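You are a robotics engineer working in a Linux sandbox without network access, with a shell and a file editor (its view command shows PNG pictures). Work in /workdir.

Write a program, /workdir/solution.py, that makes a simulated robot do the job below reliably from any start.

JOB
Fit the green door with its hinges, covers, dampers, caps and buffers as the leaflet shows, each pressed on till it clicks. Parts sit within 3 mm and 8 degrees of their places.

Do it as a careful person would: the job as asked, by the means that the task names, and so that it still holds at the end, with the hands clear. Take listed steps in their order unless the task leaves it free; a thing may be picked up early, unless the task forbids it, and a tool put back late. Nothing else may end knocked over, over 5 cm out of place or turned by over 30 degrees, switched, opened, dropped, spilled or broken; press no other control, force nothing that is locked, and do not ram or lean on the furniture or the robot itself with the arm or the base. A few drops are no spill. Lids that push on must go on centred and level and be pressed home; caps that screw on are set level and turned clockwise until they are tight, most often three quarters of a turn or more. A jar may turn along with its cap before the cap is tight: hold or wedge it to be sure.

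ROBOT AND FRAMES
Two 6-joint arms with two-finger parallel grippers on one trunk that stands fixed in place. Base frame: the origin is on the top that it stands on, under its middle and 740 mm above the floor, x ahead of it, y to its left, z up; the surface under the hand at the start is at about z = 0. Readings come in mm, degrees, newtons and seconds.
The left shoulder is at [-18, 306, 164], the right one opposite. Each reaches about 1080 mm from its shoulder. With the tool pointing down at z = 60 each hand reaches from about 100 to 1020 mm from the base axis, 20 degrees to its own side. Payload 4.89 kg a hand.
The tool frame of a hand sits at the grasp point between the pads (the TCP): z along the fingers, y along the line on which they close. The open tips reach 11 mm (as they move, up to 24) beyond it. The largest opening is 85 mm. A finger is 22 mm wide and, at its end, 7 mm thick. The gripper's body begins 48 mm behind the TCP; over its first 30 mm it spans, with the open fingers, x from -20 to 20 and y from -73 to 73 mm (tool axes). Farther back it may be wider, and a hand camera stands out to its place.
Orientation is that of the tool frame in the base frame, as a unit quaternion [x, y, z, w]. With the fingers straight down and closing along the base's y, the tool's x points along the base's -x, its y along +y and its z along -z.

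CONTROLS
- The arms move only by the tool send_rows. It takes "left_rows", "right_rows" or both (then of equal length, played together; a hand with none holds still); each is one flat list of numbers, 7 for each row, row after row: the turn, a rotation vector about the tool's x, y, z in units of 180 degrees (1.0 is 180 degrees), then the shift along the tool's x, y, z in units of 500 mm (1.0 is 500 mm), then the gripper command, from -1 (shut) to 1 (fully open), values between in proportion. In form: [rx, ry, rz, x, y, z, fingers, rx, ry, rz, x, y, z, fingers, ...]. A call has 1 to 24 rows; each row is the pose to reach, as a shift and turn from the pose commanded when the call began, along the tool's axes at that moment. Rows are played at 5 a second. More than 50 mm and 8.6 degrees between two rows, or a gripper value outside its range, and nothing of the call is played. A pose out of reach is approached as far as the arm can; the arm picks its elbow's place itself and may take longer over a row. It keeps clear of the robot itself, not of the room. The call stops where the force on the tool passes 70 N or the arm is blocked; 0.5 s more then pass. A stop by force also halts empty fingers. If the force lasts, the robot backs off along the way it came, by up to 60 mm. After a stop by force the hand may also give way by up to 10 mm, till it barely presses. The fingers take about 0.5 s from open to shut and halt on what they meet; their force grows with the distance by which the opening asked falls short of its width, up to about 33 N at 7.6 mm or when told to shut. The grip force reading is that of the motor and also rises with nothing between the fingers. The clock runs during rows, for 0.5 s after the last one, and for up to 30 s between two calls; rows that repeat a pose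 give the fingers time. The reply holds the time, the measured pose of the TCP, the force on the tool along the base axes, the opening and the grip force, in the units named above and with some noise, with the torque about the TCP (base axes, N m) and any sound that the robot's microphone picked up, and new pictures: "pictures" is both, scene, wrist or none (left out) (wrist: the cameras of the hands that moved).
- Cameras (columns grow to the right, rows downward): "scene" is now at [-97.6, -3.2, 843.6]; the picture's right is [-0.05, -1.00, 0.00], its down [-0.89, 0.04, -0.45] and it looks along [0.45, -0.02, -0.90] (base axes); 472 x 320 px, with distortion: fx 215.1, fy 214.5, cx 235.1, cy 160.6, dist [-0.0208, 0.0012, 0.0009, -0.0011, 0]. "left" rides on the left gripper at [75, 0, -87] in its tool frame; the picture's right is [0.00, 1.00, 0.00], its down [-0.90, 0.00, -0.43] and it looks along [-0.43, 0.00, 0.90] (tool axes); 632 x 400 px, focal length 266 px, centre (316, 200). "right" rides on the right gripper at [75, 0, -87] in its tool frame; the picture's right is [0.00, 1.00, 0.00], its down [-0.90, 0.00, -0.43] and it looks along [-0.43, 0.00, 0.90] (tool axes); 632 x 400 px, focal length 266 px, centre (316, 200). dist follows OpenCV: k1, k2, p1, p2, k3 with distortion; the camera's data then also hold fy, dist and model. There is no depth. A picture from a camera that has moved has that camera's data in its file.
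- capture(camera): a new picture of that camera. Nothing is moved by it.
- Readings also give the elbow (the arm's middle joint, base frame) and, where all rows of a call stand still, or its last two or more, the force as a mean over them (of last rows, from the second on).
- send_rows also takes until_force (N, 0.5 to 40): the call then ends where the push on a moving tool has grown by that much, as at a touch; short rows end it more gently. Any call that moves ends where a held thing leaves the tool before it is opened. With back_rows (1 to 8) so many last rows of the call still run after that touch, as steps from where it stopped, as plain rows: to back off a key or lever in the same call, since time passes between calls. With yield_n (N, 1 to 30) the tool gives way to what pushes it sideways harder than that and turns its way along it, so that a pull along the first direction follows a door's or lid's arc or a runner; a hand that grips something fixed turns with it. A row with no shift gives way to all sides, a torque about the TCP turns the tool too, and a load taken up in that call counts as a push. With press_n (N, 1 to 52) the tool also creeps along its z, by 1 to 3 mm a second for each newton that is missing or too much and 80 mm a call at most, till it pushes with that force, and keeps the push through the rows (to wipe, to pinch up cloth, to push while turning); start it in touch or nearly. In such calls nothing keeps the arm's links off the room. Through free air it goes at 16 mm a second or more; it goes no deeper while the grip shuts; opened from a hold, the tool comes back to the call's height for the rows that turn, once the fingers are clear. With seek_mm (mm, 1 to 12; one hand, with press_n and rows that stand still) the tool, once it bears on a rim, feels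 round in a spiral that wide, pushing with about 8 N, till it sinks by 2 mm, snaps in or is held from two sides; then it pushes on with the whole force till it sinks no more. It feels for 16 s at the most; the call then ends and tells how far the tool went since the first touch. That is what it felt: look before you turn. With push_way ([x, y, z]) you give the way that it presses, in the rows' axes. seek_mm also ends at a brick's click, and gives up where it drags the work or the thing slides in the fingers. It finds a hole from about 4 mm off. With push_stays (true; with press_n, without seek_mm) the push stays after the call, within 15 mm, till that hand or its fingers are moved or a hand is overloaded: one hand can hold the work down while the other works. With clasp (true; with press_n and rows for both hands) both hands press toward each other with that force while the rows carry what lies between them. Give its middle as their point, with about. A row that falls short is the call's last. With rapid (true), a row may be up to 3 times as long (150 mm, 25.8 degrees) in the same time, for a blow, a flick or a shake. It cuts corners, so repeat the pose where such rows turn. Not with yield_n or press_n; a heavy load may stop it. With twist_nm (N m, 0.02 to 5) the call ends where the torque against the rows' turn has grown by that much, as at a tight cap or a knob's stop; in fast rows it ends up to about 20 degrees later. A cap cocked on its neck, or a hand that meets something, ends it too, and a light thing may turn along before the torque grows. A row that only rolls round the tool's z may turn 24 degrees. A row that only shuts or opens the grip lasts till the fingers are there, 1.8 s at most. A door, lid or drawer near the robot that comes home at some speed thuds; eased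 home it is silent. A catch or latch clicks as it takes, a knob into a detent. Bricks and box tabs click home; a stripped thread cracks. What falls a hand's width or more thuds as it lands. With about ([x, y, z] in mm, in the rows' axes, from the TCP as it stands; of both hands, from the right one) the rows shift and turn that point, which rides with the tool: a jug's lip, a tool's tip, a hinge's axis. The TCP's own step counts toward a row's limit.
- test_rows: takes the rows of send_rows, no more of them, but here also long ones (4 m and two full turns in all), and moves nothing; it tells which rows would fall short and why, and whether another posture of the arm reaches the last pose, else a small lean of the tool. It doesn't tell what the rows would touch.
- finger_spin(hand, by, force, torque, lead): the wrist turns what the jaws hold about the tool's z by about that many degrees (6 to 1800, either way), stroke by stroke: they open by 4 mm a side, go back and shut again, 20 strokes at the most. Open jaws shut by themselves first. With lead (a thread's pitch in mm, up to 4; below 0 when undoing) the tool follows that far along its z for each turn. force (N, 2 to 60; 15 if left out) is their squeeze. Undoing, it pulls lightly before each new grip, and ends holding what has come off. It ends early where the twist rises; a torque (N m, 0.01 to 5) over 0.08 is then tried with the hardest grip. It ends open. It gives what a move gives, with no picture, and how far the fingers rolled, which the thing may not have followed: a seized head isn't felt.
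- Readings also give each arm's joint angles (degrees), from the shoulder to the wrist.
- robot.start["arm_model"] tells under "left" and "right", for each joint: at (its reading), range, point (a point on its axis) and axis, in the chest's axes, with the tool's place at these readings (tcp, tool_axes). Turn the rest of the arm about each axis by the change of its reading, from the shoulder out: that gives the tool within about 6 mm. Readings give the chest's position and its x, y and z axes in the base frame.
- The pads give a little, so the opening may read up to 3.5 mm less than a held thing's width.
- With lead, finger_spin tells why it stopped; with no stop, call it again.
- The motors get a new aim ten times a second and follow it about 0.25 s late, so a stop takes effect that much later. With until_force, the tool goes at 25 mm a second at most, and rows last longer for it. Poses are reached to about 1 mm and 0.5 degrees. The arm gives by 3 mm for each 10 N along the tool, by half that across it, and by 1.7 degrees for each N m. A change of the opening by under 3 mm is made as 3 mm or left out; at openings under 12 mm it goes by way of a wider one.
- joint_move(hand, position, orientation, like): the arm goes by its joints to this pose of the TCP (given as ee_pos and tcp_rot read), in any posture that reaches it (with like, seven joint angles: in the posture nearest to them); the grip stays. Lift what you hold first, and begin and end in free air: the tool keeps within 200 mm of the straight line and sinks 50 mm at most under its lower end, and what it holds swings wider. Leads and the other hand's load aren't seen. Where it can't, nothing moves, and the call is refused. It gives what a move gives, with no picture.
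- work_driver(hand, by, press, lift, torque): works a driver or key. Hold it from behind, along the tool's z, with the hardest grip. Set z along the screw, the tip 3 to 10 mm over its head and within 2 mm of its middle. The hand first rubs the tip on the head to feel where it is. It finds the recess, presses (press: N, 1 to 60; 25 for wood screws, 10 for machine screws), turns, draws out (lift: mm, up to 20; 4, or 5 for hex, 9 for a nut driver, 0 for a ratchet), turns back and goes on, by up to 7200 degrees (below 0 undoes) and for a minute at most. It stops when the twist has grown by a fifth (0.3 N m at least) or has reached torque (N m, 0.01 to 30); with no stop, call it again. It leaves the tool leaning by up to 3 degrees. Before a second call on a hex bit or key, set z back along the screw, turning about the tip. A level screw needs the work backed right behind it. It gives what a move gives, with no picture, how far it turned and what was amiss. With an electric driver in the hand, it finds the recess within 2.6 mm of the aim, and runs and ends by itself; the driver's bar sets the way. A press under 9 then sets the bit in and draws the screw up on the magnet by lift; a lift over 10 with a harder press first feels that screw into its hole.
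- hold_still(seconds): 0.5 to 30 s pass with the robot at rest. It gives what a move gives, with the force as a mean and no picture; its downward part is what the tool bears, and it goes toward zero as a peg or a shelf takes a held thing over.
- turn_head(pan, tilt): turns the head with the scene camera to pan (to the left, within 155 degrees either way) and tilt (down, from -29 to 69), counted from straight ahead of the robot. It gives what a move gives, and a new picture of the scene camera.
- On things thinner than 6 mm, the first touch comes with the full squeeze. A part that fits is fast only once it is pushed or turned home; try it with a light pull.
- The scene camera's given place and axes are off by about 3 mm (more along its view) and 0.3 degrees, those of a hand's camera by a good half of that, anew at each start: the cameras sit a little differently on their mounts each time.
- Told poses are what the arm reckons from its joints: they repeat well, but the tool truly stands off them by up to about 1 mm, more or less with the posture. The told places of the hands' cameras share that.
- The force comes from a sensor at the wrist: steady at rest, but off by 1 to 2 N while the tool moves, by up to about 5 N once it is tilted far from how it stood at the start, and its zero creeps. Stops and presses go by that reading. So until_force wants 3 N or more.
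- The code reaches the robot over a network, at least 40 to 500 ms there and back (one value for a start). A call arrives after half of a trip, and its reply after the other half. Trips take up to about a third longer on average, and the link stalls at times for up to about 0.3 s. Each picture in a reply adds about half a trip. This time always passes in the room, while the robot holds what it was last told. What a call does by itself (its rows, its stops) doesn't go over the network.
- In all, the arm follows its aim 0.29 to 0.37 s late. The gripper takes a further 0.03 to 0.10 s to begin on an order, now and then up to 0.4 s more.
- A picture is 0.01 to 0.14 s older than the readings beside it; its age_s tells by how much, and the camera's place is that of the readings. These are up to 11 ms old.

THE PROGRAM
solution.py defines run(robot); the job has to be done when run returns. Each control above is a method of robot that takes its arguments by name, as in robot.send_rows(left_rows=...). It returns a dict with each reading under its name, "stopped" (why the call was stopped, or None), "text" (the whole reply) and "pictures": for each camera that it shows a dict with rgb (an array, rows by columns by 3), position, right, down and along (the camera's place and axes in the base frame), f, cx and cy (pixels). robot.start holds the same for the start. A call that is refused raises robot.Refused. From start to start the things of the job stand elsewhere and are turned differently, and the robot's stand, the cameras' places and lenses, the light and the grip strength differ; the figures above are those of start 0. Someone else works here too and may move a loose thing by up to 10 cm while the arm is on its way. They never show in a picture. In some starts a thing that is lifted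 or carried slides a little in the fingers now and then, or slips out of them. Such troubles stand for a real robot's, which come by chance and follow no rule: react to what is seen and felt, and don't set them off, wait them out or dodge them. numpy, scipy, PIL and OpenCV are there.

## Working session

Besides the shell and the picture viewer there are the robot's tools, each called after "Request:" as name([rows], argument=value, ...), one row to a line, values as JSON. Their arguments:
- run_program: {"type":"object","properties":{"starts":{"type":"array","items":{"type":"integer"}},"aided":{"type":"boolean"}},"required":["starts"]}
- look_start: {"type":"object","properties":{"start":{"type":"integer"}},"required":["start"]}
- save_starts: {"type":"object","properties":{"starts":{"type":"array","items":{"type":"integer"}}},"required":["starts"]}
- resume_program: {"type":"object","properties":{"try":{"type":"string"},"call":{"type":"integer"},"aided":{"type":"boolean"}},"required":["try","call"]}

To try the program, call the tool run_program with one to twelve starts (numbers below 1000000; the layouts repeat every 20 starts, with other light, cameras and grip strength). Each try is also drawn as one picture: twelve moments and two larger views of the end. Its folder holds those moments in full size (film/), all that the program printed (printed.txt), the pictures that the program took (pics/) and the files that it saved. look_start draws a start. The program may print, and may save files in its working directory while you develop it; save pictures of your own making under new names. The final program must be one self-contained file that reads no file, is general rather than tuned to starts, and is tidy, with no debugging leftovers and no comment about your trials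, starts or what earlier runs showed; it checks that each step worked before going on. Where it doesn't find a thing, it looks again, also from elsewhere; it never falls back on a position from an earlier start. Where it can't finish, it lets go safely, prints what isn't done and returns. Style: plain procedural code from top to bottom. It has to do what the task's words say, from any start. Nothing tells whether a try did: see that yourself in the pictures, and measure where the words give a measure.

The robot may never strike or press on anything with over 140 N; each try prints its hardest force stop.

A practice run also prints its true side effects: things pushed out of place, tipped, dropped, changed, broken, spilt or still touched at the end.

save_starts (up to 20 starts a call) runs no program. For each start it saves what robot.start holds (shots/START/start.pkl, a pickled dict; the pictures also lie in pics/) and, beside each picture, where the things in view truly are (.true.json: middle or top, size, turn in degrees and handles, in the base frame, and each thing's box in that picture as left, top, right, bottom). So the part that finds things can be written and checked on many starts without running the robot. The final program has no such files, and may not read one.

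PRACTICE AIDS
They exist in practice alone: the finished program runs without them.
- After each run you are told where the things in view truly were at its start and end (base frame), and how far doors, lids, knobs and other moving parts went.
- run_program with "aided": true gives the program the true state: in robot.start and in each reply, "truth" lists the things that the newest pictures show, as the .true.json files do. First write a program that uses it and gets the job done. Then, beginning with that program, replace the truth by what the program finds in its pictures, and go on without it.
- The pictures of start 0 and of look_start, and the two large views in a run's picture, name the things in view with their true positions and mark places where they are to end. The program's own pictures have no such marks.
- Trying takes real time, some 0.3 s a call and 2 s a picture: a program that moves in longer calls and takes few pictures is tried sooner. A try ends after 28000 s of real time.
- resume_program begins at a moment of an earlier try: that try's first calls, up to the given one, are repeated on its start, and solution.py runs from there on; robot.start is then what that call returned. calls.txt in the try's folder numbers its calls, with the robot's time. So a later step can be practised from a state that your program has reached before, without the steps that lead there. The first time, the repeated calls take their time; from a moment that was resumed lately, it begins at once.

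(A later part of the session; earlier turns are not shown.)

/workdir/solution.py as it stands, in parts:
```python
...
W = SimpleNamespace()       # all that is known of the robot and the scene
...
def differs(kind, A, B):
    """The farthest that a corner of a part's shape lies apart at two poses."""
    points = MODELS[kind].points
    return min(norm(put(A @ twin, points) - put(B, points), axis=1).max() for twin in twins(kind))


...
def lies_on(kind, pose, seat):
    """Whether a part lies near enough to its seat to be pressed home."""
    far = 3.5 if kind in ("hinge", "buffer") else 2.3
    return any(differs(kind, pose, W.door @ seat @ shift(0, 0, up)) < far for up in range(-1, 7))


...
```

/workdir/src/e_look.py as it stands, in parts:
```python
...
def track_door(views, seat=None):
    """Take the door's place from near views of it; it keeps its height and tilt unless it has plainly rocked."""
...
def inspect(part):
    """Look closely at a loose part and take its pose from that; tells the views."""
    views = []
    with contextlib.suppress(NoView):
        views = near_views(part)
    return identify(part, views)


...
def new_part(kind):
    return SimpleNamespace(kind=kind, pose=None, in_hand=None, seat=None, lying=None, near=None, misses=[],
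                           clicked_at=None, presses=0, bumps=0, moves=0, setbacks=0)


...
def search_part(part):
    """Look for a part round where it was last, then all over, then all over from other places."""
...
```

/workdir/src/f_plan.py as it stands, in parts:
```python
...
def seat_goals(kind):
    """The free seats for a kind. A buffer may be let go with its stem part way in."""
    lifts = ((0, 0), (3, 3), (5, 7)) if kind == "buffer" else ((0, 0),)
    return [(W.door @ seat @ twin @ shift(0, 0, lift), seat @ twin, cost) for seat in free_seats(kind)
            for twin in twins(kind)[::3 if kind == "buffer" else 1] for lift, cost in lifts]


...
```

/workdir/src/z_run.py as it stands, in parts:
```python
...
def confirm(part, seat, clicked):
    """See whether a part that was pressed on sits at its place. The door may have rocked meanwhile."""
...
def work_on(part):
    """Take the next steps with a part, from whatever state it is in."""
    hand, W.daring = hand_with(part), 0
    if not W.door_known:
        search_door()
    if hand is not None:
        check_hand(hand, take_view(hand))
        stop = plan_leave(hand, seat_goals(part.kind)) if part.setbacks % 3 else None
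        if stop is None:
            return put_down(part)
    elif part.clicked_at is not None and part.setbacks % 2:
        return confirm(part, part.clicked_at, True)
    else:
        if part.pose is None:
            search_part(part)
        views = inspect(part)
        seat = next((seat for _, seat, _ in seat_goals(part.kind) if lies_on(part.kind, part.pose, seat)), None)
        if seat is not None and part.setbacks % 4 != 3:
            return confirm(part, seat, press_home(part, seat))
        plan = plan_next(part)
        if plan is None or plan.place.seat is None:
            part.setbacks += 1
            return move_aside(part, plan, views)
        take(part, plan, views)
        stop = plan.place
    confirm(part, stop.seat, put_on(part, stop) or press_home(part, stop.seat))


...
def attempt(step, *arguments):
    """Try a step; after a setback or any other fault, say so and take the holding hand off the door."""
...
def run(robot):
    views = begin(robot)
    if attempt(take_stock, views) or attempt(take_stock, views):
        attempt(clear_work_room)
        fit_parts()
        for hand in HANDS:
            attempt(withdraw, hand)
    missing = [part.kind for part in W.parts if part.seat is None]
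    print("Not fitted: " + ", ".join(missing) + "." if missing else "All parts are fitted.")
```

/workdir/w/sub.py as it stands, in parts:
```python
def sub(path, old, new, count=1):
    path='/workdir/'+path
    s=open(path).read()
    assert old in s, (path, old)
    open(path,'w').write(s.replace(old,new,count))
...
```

```bash
cd /workdir && cat src/g_act.py && cat w/hooks.py && cat w/lg.sh && cat w/sub.py
```

```text
# ---------------------------------------------------------------- handling

def go(hand, pose, width=None):
    q = solve_arm(hand, pose)
    if q is None:
        raise Setback(f"the {hand} arm can't reach {np.round(pose[:3, 3])}")
    travel(hand, q, width)


def back_off(hand, way, far):
    """Draw back from something that the hand may be pressing on."""
    goal = shift(*way * far) @ tool_pose(hand)
    slide(hand, goal, 8)
    if apart(tool_pose(hand), goal)[0] > 3:
        slide(hand, goal, 8)


def ease(hand, zero):
    """Give way till the hand bears on nothing, without letting go."""
    for _ in range(3):
        extra = force(hand) - zero
        if norm(extra) < 3:
            return
        T = tool_pose(hand)
        slide(hand, shift(*0.15 * (extra + T[:3, Z] * (T[:3, Z] @ extra))) @ T, 2, rest=1)


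def come_down(hand, goal, way, slow, limit):
    """Go to a pose along a way, over the last stretch by feel; tells how far short of it the hand has stopped."""
    above_it = shift(*-way * slow) @ goal
    if slide(hand, above_it, 5, rest=1, until_force=8):
        return (goal[:3, 3] - tool_pose(hand)[:3, 3]) @ way
    settle(hand, above_it)
    slide(hand, goal, 1.5, until_force=limit)
    return (goal[:3, 3] - tool_pose(hand)[:3, 3]) @ way


def close_on(part, pose, stop):
    """From the stand-off, bring the open fingers round a part and shut them."""
    hand, goal = stop.hand, pose @ stop.grasp
    short = come_down(hand, goal, goal[:3, Z], 8, 5)
    if short > 2:
        part.bumps += 1
        back_off(hand, -goal[:3, Z], BACK_OFF - short)
        raise Setback(f"the fingers were stopped on the way to the {part.kind}")
    if bore_round(pose) is not None:
        slide(hand, shift(0, 0, -5) @ goal, 0.8, until_force=4)
    off = (inv(tool_pose(hand)) @ goal)[:3, 3]
    set_fingers(hand, 0, 3)
    if abs(opening(hand) - stop.width + 1) > 3:
        set_fingers(hand, stop.gape)
        back_off(hand, -goal[:3, Z], BACK_OFF)
        raise Setback(f"the fingers did not shut rightly on the {part.kind}")
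    W.width[hand] = stop.width
    return shift(off[X], 0, off[Z]) @ inv(stop.grasp)


def pick_up(part, stop, views):
    hand, model = stop.hand, MODELS[part.kind]
    go(hand, part.pose @ stop.grasp @ shift(0, 0, -BACK_OFF), stop.gape)
    view = take_view(hand)
    pose, score = fit(model, part.pose, [view], COARSE[2:], blinds(part), (part.pose, 2))
    hidden = len(edges_seen(model, part.pose, view, blinds(part))[0]) < 25
    if not hidden and (score < 0.25 or differs(part.kind, pose, part.pose) > 4):
        raise Setback(f"the {part.kind} is no longer as it was seen")
    part.pose, _ = refine(part, part.pose, views + [view], FINE)
    part.in_hand = close_on(part, part.pose, stop)
    part.lying, part.pose, part.clicked_at, W.load[hand] = part.pose, None, None, part
    start = tool_pose(hand)
    if slide(hand, shift(*stop.way * 0.3) @ start, 4, until_force=20) or slide(hand, shift(*stop.way) @ start, 12):
        let_go(hand, stop.gape)
        raise Setback(f"the {part.kind} did not come up freely")


def let_go(hand, gape):
    """Open the fingers and draw back; the part is taken to stay where it is."""
    part, W.load[hand] = W.load[hand], None
    part.pose, part.in_hand = tool_pose(hand) @ part.in_hand, None
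    set_fingers(hand, gape)
    back_off(hand, -tool_pose(hand)[:3, Z], BACK_OFF)


def hand_over(part, giver, taker, meeting):
    """Pass the part to the other hand in the air."""
    go(giver.hand, meeting @ inv(part.in_hand))
    pose = tool_pose(giver.hand) @ part.in_hand
    W.holder = giver.hand
    try:
        go(taker.hand, pose @ taker.grasp @ shift(0, 0, -BACK_OFF), min(taker.width + 14, FULL_OPEN))
    finally:
        W.holder = None
    view = take_view(taker.hand)
    check_hand(giver.hand, take_view(giver.hand), view)
    pose, view.boxes = tool_pose(giver.hand) @ part.in_hand, view.bare
    pose, _ = fit(MODELS[part.kind], pose, [view], FINE, hold=(pose, (15, 15, 15, 1e4, 1e4, 1e4)))
    part.in_hand = close_on(part, pose, SimpleNamespace(**{**vars(taker), "gape": W.grip[taker.hand]}))
    W.load[giver.hand], W.load[taker.hand] = None, part
    set_fingers(giver.hand, giver.width + 10)
    back_off(giver.hand, -tool_pose(giver.hand)[:3, Z], BACK_OFF)


def lay_down(part, stop):
    hand, way = stop.hand, -unit(stop.way)
    go(hand, shift(*stop.way) @ stop.pose @ inv(part.in_hand))
    check_hand(hand, take_view(hand))
    short = come_down(hand, shift(*way * 3) @ stop.pose @ inv(part.in_hand), way, 12, 4)
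    if short > 12:
        back_off(hand, -way, BACK_OFF - short)
        raise Setback(f"something is in the way where the {part.kind} was to be laid")
    let_go(hand, stop.gape)


def shove(plan):
    """Push a thing along the ground with the fingertips; tells by how much the hand has moved."""
    hand = plan.hand
    go(hand, shift(0, 0, BACK_OFF) @ plan.start, plan.width)
    make_way(OTHER[hand], arm_balls(hand, solve_arm(hand, plan.end), hand_balls(plan.width)), 65)
    if come_down(hand, plan.start, -UP, 15, 5) < 3:
        slide(hand, plan.end, 5, until_force=15)
    moved = (tool_pose(hand) - plan.start)[:3, 3] * (1, 1, 0)
    back_off(hand, unit((plan.start - plan.end)[:3, 3]), 5)
    back_off(hand, UP, BACK_OFF)
    return moved


def roll_buffer(part, goal):
    """Roll a buffer that lies on its side toward a point, under the shut fingertips."""
    top, across = put(part.pose, (-6.85, 0, 4)), part.pose[:3, Y]
    way = (goal - top) * (1, 1, 0)
    yaw = math.degrees(math.atan2(across[Y], across[X]))
    poses = {(hand, a): fingertip_pose(top - way / 2, yaw + a) for hand in HANDS for a in (0, 180)}
    hand, a = min(poses, key=lambda key: reach_cost(key[0], [poses[key]], scene_boxes(part)))
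    go(hand, shift(0, 0, 25) @ poses[hand, a], 0)
    come_down(hand, shift(0, 0, -3) @ poses[hand, a], -UP, 8, 3)
    slide(hand, shift(*way + across * (way @ across)) @ tool_pose(hand), 1.5, rest=2, press_n=5)
    slide(hand, shift(0, 0, 5) @ tool_pose(hand), 1)
    back_off(hand, UP, BACK_OFF)


def hold_door(worker, work_poses, kind, seat):
    """Have the other hand hold the door down, if the press would tip it."""
    if any(solve_arm(worker, pose) is None for pose in work_poses):
        raise Setback(f"the {worker} arm can't reach the seat")
    cost, pose, push = plan_hold(worker, work_poses, kind, seat)
    if cost == np.inf:
        raise Setback("the door can't be held down for that")
    if pose is None:
        return
    hand, normal = OTHER[worker], W.door[:3, Z]
    go(hand, shift(*normal * 20) @ pose, 0)
    W.holder = hand
    if not 1 < come_down(hand, shift(*-normal * 12) @ pose, -normal, 17, 4) < 18:
        W.door_known = False
        raise Setback("the hand did not meet the door where it was")
    way = [float(v) for v in -normal @ pose[:3, :3]]
    play(hand, [tool_pose(hand)] * 6, press_n=push, push_way=way, push_stays=True)


def leave_door():
    if W.holder is not None:
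        hand, W.holder = W.holder, None
        back_off(hand, UP, 45)


def feel_in(hand, way):
    """Feel round on a rim, with a light push, for where the part goes in."""
    pose = tool_pose(hand)
    play(hand, [pose] * 3, press_n=9, seek_mm=3, push_way=[float(v) for v in way @ pose[:3, :3]])


def press(hand, part, zero, height):
    """Press toward the door in small steps till the part clicks, the force is ample or the door gives way.

    After a setback the door is allowed to rock. Tells whether the force was ample.
    """
    way, clicks, needed, slack = -W.door[:3, Z], W.clicks, CLICK_FORCE[part.kind], 7 * (part.setbacks > 0)
    for _ in range(20):
        pushing = (zero - force(hand)) @ way
        if W.clicks > clicks or pushing > (needed + 14 if height() < 5 + slack else 12) or height() < -4.5 - slack:
            break
        slide(hand, shift(*way * np.clip(0.25 * (needed - pushing), 1, 3)) @ tool_pose(hand), 1, rest=1)
    return (zero - force(hand)) @ way > needed + 8


def lies_on(kind, pose, seat):
    """Whether a part lies near enough to its seat to be pressed home."""
    far = 3.5 if kind in ("hinge", "buffer") else 2.3
    return any(differs(kind, pose, W.door @ seat @ shift(0, 0, up)) < far for up in range(-1, 7))


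def put_on(part, stop):
    """Set the part on its seat and, where the grip allows it, press it home. Tells whether it has clicked."""
    hand, seat, clicks = stop.hand, stop.seat, W.clicks

    def tool(up, along=0.0):
        return W.door @ seat @ shift(along, 0, up) @ inv(part.in_hand)

    def height():
        return (inv(W.door @ seat) @ tool_pose(hand) @ part.in_hand)[Z, 3]

    def look_again(views):
        check_hand(hand, views[-1])
        track_door(views, seat if len(views) > 1 else None)
        moved = differs(part.kind, W.door @ seat @ shift(0, 0, stop.lift), stop.pose)
        if differs(part.kind, part.in_hand, inv(stop.grasp)) < 1.5 and moved < 6:
            return stop
        anew = plan_leave(hand, [goal for goal in seat_goals(part.kind) if np.allclose(goal[1], seat)])
        if anew is None:
            raise Setback(f"the {part.kind} or the door has shifted")
        return anew

    go(hand, tool(stop.lift + BACK_OFF))
    stop = look_again([take_view(hand)])
    hold_door(hand, [tool(stop.lift), tool(stop.lift + BACK_OFF)], part.kind, seat)
    aside = glance(hand, tool(HOVER))
    go(hand, tool(HOVER))
    stop = look_again([aside, take_view(hand)])
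    zero, down = force(hand), -W.door[:3, Z]
    come_down(hand, tool(stop.lift if stop.lift > 1 else -2), down, 14 - stop.lift, 4)
    if max(stop.lift + 2, 2.5 if part.kind == "cover" else 5) < height() < 14:
        feel_in(hand, down)
    if height() > (10 if part.kind == "hinge" else 7):
        back_off(hand, -down, BACK_OFF - height())
        raise Setback(f"the {part.kind} did not go into its seat")
    for along in PRESS_SHIFTS[part.kind] if stop.lift < 1 else ():
        if along and W.clicks == clicks:
            slide(hand, tool(3, along / 3), 2)
            come_down(hand, tool(-2, along), down, 5, 4)
        if W.clicks == clicks:
            press(hand, part, zero, height)
    ease(hand, zero)
    let_go(hand, stop.gape)
    if W.clicks == clicks:
        pose, score = fit(MODELS[part.kind], part.pose, [take_view(hand)], COARSE, blinds(part), (part.pose, 3))
        if score < 0.3 or not lies_on(part.kind, pose, seat):
            raise Setback(f"the {part.kind} is not seen to lie on its seat")
    return W.clicks > clicks


def press_home(part, seat):
    """Press a part that lies on its seat with the shut fingertips. Tells whether it has clicked."""
    plan, clicks = plan_press(part, seat), W.clicks
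    if plan is None:
        raise Setback(f"no finger can get at the {part.kind}")
    (hand, pose), up = plan, W.door[:3, Z]

    def height():
        return put(inv(W.door @ seat) @ tool_pose(hand), (0, 0, tip_reach(0)))[Z] - PRESS_SPOTS[part.kind][Z]

    go(hand, shift(*up * 22) @ pose, 0)
    if W.holder is None:
        hold_door(hand, [pose, shift(*up * 22) @ pose], part.kind, seat)
    zero, lift = force(hand), max(0, (inv(W.door @ seat) @ part.pose)[Z, 3])
    come_down(hand, shift(*-up * (lift + 2)) @ pose, -up, lift + 7, 4)
    if height() < 12:
        part.presses += press(hand, part, zero, height)
    back_off(hand, up, BACK_OFF)
    return W.clicks > clicks
# ---------------------------------------------------------------- dev hooks
import warnings; warnings.simplefilter("ignore")
import pickle, time, traceback, base64
DEV = SimpleNamespace(views=[], tag="", log=[], t0=time.time(), calls=0, resume=None)
class Counting:
    def __init__(s, robot): s._r = robot; s.start = robot.start; s.Refused = robot.Refused
    def __getattr__(s, name):
        def call(**k):
            r = getattr(s._r, name)(**k)
            DEV.calls += 1
            st = r.get("stopped")
            if st and "has grown" not in st and "changed by as much" not in st and "touch" not in st or k.get("seek_mm"):
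                print(f"  <c{DEV.calls}> {st} | {r['text'][:260] if k.get('seek_mm') else ''}".replace("\n", " "))
            if r.get("heard") and r["heard"] != "snap": print(f"  <c{DEV.calls}> heard {r['heard']}")
            DEV.reply = r
            return r
        return call
_take_view = take_view
def take_view(camera):
    view = _take_view(camera)
    d = {k: v for k, v in vars(view).items() if k not in ("image", "rgb")}
    d.update(png=cv2.imencode(".png", view.rgb)[1], tag=DEV.tag, truth=DEV.reply.get("truth"), time=W.reading["time_s"],
             opening=opening(camera) if camera in HANDS else None, state=pickle.dumps(dev_state()))
    view.number = len(DEV.views)
    DEV.views.append(d)
    return view
def dev_state():
    s = {k: v for k, v in vars(W).items() if k not in ("robot", "reading")}
    s["reading"] = {k: v for k, v in W.reading.items() if k not in ("pictures", "text", "truth", "arm_model")}
    return s
def dev_save():
    pickle.dump({"views": DEV.views, "log": DEV.log, "state": dev_state()}, open("dev.pkl", "wb"))
_run, _begin = run, begin
def begin(robot):
    return _begin(robot if isinstance(robot, Counting) else Counting(robot))
def run(robot):
    import builtins, io
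    np.set_printoptions(precision=2, suppress=True, linewidth=170)
    log, short = open("log.txt", "w"), []
    def both(*a):
        text = " ".join(map(str, a)); log.write(text + "\n"); log.flush()
        if not text.startswith(" "): builtins.print(text[:1500])
    globals()["print"] = both
    try:
        if DEV.resume:
            vars(W).update(pickle.loads(base64.b64decode(DEV.resume))); W.robot = Counting(robot); note(robot.start)
            DEV.calls = DEV.first
            (globals().get("experiment") or fit_parts)()
            print("left:", [part.kind for part in W.parts if part.seat is None])
        else:
            (globals().get("experiment") or _run)(robot)
    except BaseException:
        print(traceback.format_exc())
    dev_save()
    print("dev: sim", W.reading["time_s"], "real", round(time.time() - DEV.t0), "cpu", round(time.process_time()), "views", len(DEV.views))
def _brief(v):
    if isinstance(v, np.ndarray) and v.shape == (4, 4):
        return f"{v[:3, 3].round(1)}{Rotation.from_matrix(v[:3, :3]).as_euler('ZYX', degrees=True).round(1)}".replace("  ", " ").replace("[ ", "[").replace(" ]", "]")
    if isinstance(v, (float, np.floating)): return f"{v:.2f}"
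    if isinstance(v, tuple): return "(" + ", ".join(map(_brief, v)) + ")"
    return str(v) if isinstance(v, (str, bool, int, np.bool_, type(None))) else "."
def trace(name, before=None, after=None):
    f = globals()[name]
    def g(*a, **k):
        b = before(*a, **k) if before else None
        r = f(*a, **k)
        if after is not False:
            print(f"  [{W.reading['time_s']:.0f} c{DEV.calls} v{len(DEV.views)-1}] {name} {after(r, b, *a, **k) if after else _brief(r)}")
        return r
    globals()[name] = g
def _stop(s): return f"{s.hand[0]} w{s.width:.0f}/{s.gape:.0f} t{angle((s.pose @ s.grasp)[:3, 2], -UP):.0f} at {s.grasp[:3, 3].round(0)} room {s.cost:.0f} e{getattr(s, 'effort', 0):.0f}" + (f" lift {s.lift:.0f}" if s.lift > .1 else "")
def _plan(r, b, part, goals):
    what = part.kind + (" to seat" if goals and goals[0][1] is not None else " ASIDE")
    if r is None: return f"{what} NONE cpu {time.process_time() - b:.0f}"
    return f"{what} c{r.cost:.0f} {_stop(r.pick)} -> {_stop(r.place)} {r.place.pose[:2, 3].round()}{' HANDOVER' * (r.meeting is not None)} cpu {time.process_time() - b:.0f}"
def _checkpoint(part):
    DEV.tag = part.kind
    DEV.log.append(("state", DEV.calls, pickle.dumps(dev_state())))
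    print(f" == {part.kind} c{DEV.calls} t{W.reading['time_s']:.0f} setbacks {part.setbacks}")
    if time.time() - DEV.t0 > 5200: raise KeyboardInterrupt("dev time limit")
trace("work_on", _checkpoint, False)
trace("plan_carry", lambda *a, **k: time.process_time(), _plan)
trace("plan_leave", None, lambda r, b, *a: r and _stop(r))
trace("track_door", lambda *a: W.door, lambda r, b, v, seat=None: f"{r:.2f} d{_brief(inv(b @ (np.eye(4) if seat is None else seat)) @ W.door @ (np.eye(4) if seat is None else seat))}")
trace("check_hand", lambda h, *v: W.load[h].in_hand, lambda r, b, h, v, *w: f"{r:.2f}{'x2' * len(w)} o{opening(h)} d{_brief(inv(b) @ W.load[h].in_hand)}{_true(v, W.load[h])}")
trace("identify", lambda p, *a: p.pose, lambda r, b, p, *a: f"{p.kind} {r[0].camera[0]} {_brief(p.pose)} moved {differs(p.kind, b, p.pose):.1f} m{refine(p, p.pose, r)[1]:.2f}")
trace("shove", None, lambda r, b, p: f"{p.hand} {_brief(p.start)} moved {r.round()} of {(p.end - p.start)[:3, 3].round()}")
trace("come_down", None, lambda r, b, h, *a: f"{h[0]} short {r:.1f}")
trace("feel_in", lambda h, w: tool_pose(h), lambda r, b, h, w: f"moved {(tool_pose(h) - b)[:3, 3].round(1)}")
trace("press", lambda h, k, z, height: (height(), W.clicks), lambda r, b, h, k, z, height: f"{b[0]:.1f}->{height():.1f} f{(force(h) - z).round(0)} clicks {W.clicks - b[1]}")
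trace("close_on", None, lambda r, b, p, pose, stop: f"o{opening(stop.hand)} f{force(stop.hand).round(0)}")
trace("hold_door", None, lambda r, b, *a: f"{W.holder and (put(inv(W.door), put(tool_pose(W.holder), (0, 0, tip_reach(0)))).round(1), force(W.holder).round(0))}".replace("array", ""))
trace("calibrate", None, lambda r, b, v: f"{r:.2f} door {_brief(W.door)} rise {W.rise[2, 3]:.1f}")
trace("search_door", None, lambda r, b: _brief(W.door))
trace("search_part", None, lambda r, b, p: _brief(p.pose))
trace("take_stock", None, lambda r, b, v: " ".join(f"{p.kind[:3]}{None if p.pose is None else middle_of(p).round()}" for p in W.parts) + f" gains {W.gains['left']} {W.gains['right']}")
trace("confirm", None, lambda r, b, p, seat, c: f"{p.kind} DONE clicked {c}")
def _short(r, b, hand, poses, **o):
    q = W.balked[hand][-1] if W.balked[hand] else None
    e = hand_balls(opening(hand), W.load[hand])
    keep, W.balked[hand] = W.balked[hand], []
    g = arm_gap(hand, posture(hand), e, scene_boxes(), standing_balls(OTHER[hand])); W.balked[hand] = keep
    return f"{hand} at {posture(hand).round()} gap {g:.0f} goal {None if q is None else q.round()} other {posture(OTHER[hand]).round()}"
_play = play
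def play(hand, poses, **o):
    r = _play(hand, poses, **o)
    if r == "it fell short": print(f"  <c{DEV.calls}> SHORT", _short(r, None, hand, poses))
    return r
def _true(view, part):
    if not DEV.reply.get("truth"): return ""
    mine = put(view.tool @ part.in_hand, MODELS[part.kind].middle)
    c = min((np.array(o["centre"], float) for o in DEV.reply["truth"] if "centre" in o), key=lambda c: norm(c - mine))
    return f" true-mine(tool) {((c - mine) @ view.tool[:3, :3]).round(1)}"

_attempt = attempt
def attempt(step, *a):
    def traced(*a):
        try: return step(*a)
        except Setback: raise
        except Exception:
            print("FAULT", traceback.format_exc()[-1200:]); raise
    return _attempt(traced, *a)
#!/bin/bash
# lg.sh RUN pattern
grep -E "$2" /workdir/runs/$1/log.txt | sed -E 's/^ +//; s/ c[0-9]+ v/ v/; s/\. /\ /g; s/\.\]/]/g; s/-0([] ])/0\1/g; s/ +/ /g; s/true-mine\(tool\)/err/' | cut -c1-${3:-170}
def sub(path, old, new, count=1):
    path='/workdir/'+path
    s=open(path).read()
    assert old in s, (path, old)
    open(path,'w').write(s.replace(old,new,count))
def between(path, a, b, new):
    path='/workdir/'+path
    s=open(path).read(); i=s.index(a); j=s.index(b,i) if b else len(s)
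    open(path,'w').write(s[:i]+new+s[j:])
```

```bash
cd /workdir && python3 - <<'E'
exec(open('w/sub.py').read())
sub('src/z_run.py','''    elif part.clicked_at is not None and part.setbacks % 2:
        return confirm(part, part.clicked_at, True)
    else:
        if part.pose is None:
            search_part(part)
        views = inspect(part)
        seat = next((seat for _, seat, _ in seat_goals(part.kind) if lies_on(part.kind, part.pose, seat)), None)
''','''    elif part.clicked_at is not None and not part.rechecked:
        part.rechecked = True
        return confirm(part, part.clicked_at, True)
    else:
        part.rechecked = False
        if part.pose is None:
            search_part(part)
        views, seats = inspect(part), [seat for _, seat, _ in seat_goals(part.kind)]
        if any(differs(part.kind, part.pose, W.door @ seat) < 25 for seat in seats):
            track_door(views)
        seat = next((seat for seat in seats if lies_on(part.kind, part.pose, seat)), None)
''')
sub('src/e_look.py','clicked_at=None, presses=0','clicked_at=None, rechecked=False, presses=0')
sub('src/z_run.py','''            attempt(withdraw, hand)
''','''            if not attempt(withdraw, hand):
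                attempt(withdraw, hand)
''')
E
grep -n "def seat_goals" -A22 src/f_plan.py; grep -n "def make_way" -A32 src/c_arm.py; ./build.sh dev && python3 -c "import ast;ast.parse(open('solution.py').read())"; cat build.sh
```

```text
299:def seat_goals(kind):
300-    """The free seats for a kind. A buffer may be let go with its stem part way in."""
301-    lifts = ((0, 0), (3, 3), (5, 7)) if kind == "buffer" else ((0, 0),)
302-    return [(W.door @ seat @ twin @ shift(0, 0, lift), seat @ twin, cost) for seat in free_seats(kind)
303-            for twin in twins(kind)[::3 if kind == "buffer" else 1] for lift, cost in lifts]
304-
305-
306-def work_boxes():
307-    """The room that the work on the hinges needs beside the door."""
308-    return W.door @ np.array(CUPS) @ box(0, 90, -15, 15, -40, 40)
309-
310-
311-def rest_goals(part, lying, on_door):
312-    """Places with room all round to lay a part down: best upright, else on its side or as it was lying."""
313-    model, start = MODELS[part.kind], lying[:3, 3]
314-    things = np.concatenate([W.board @ SURROUNDINGS[1:], W.board @ BOARD_BOXES[1:], work_boxes(),
315-                             part_boxes(p for p in W.parts if p is not part)])
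316-    with_door = np.concatenate([things, W.door @ MODELS["door"].boxes])
317-    grounds = [(W.board @ shift(0, 0, BOARD_TOP), 385 - model.radius, 135 - model.radius, with_door),
318-               (W.board @ shift(0, -215, 0), 300, 20, np.concatenate([with_door, HEAD_POST]))]
319-    if on_door:
320-        grounds.append((W.door @ shift(0, -15, 0), 100, 20, things[point_gaps(W.door[:3, 3], things) > 26]))
321-    attitudes = [(turn(Y, 90 * (part.kind == "buffer")), 0), (shift(*-start) @ lying, 40)]
320:def make_way(hand, balls, room=30):
321-    """Put an idle arm to rest where it is clear of these balls."""
322-    start, extra = posture(hand), hand_balls(opening(hand), W.load[hand])
323-
324-    def clearance(q):
325-        middles, radii = arm_balls(hand, q, extra)
326-        return ball_gap(middles[..., FIXED_BALLS:, :], radii[FIXED_BALLS:], *balls)
327-
328-    if hand == W.holder or clearance(start) > room - 8:
329-        return
330-    boxes, other = scene_boxes(), standing_balls(OTHER[hand])
331-    rests = np.array([np.r_[rest[:5], start[5]] for rest in RESTS]).clip(JOINT_LOW, JOINT_HIGH)
332-    gaps = clearance(rests)
333-    costs = np.abs(rests - start).max(1) + 20 * np.maximum(room - gaps, 0) + 0.4 * np.maximum(150 - gaps, 0)
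334-    usable = (arm_gap(hand, rests, extra, boxes, other) > 14) & (gaps > clearance(start) + 3)
335-    for rest in rests[usable][np.argsort(costs[usable])][:5]:
336-        path = find_path(hand, start, rest, extra, boxes, other)
337-        if path is not None:
338-            return follow(hand, path)
2606 solution.py
#!/bin/bash
# build.sh            -> clean solution.py ; build.sh dev [experiment.py] -> with hooks
cd /workdir
python3 - "$@" <<'P'
import glob,sys
parts=[open(f).read().strip('\n') for f in sorted(glob.glob('src/[a-z]_*.py'))]
if len(sys.argv)>1:
    parts+= [open(f).read().strip('\n') for f in ['w/hooks.py']+sys.argv[2:]]
open('solution.py','w').write('\n\n\n'.join(parts)+'\n')
P
python3 -c "import ast;ast.parse(open('solution.py').read())" && wc -l solution.py
```

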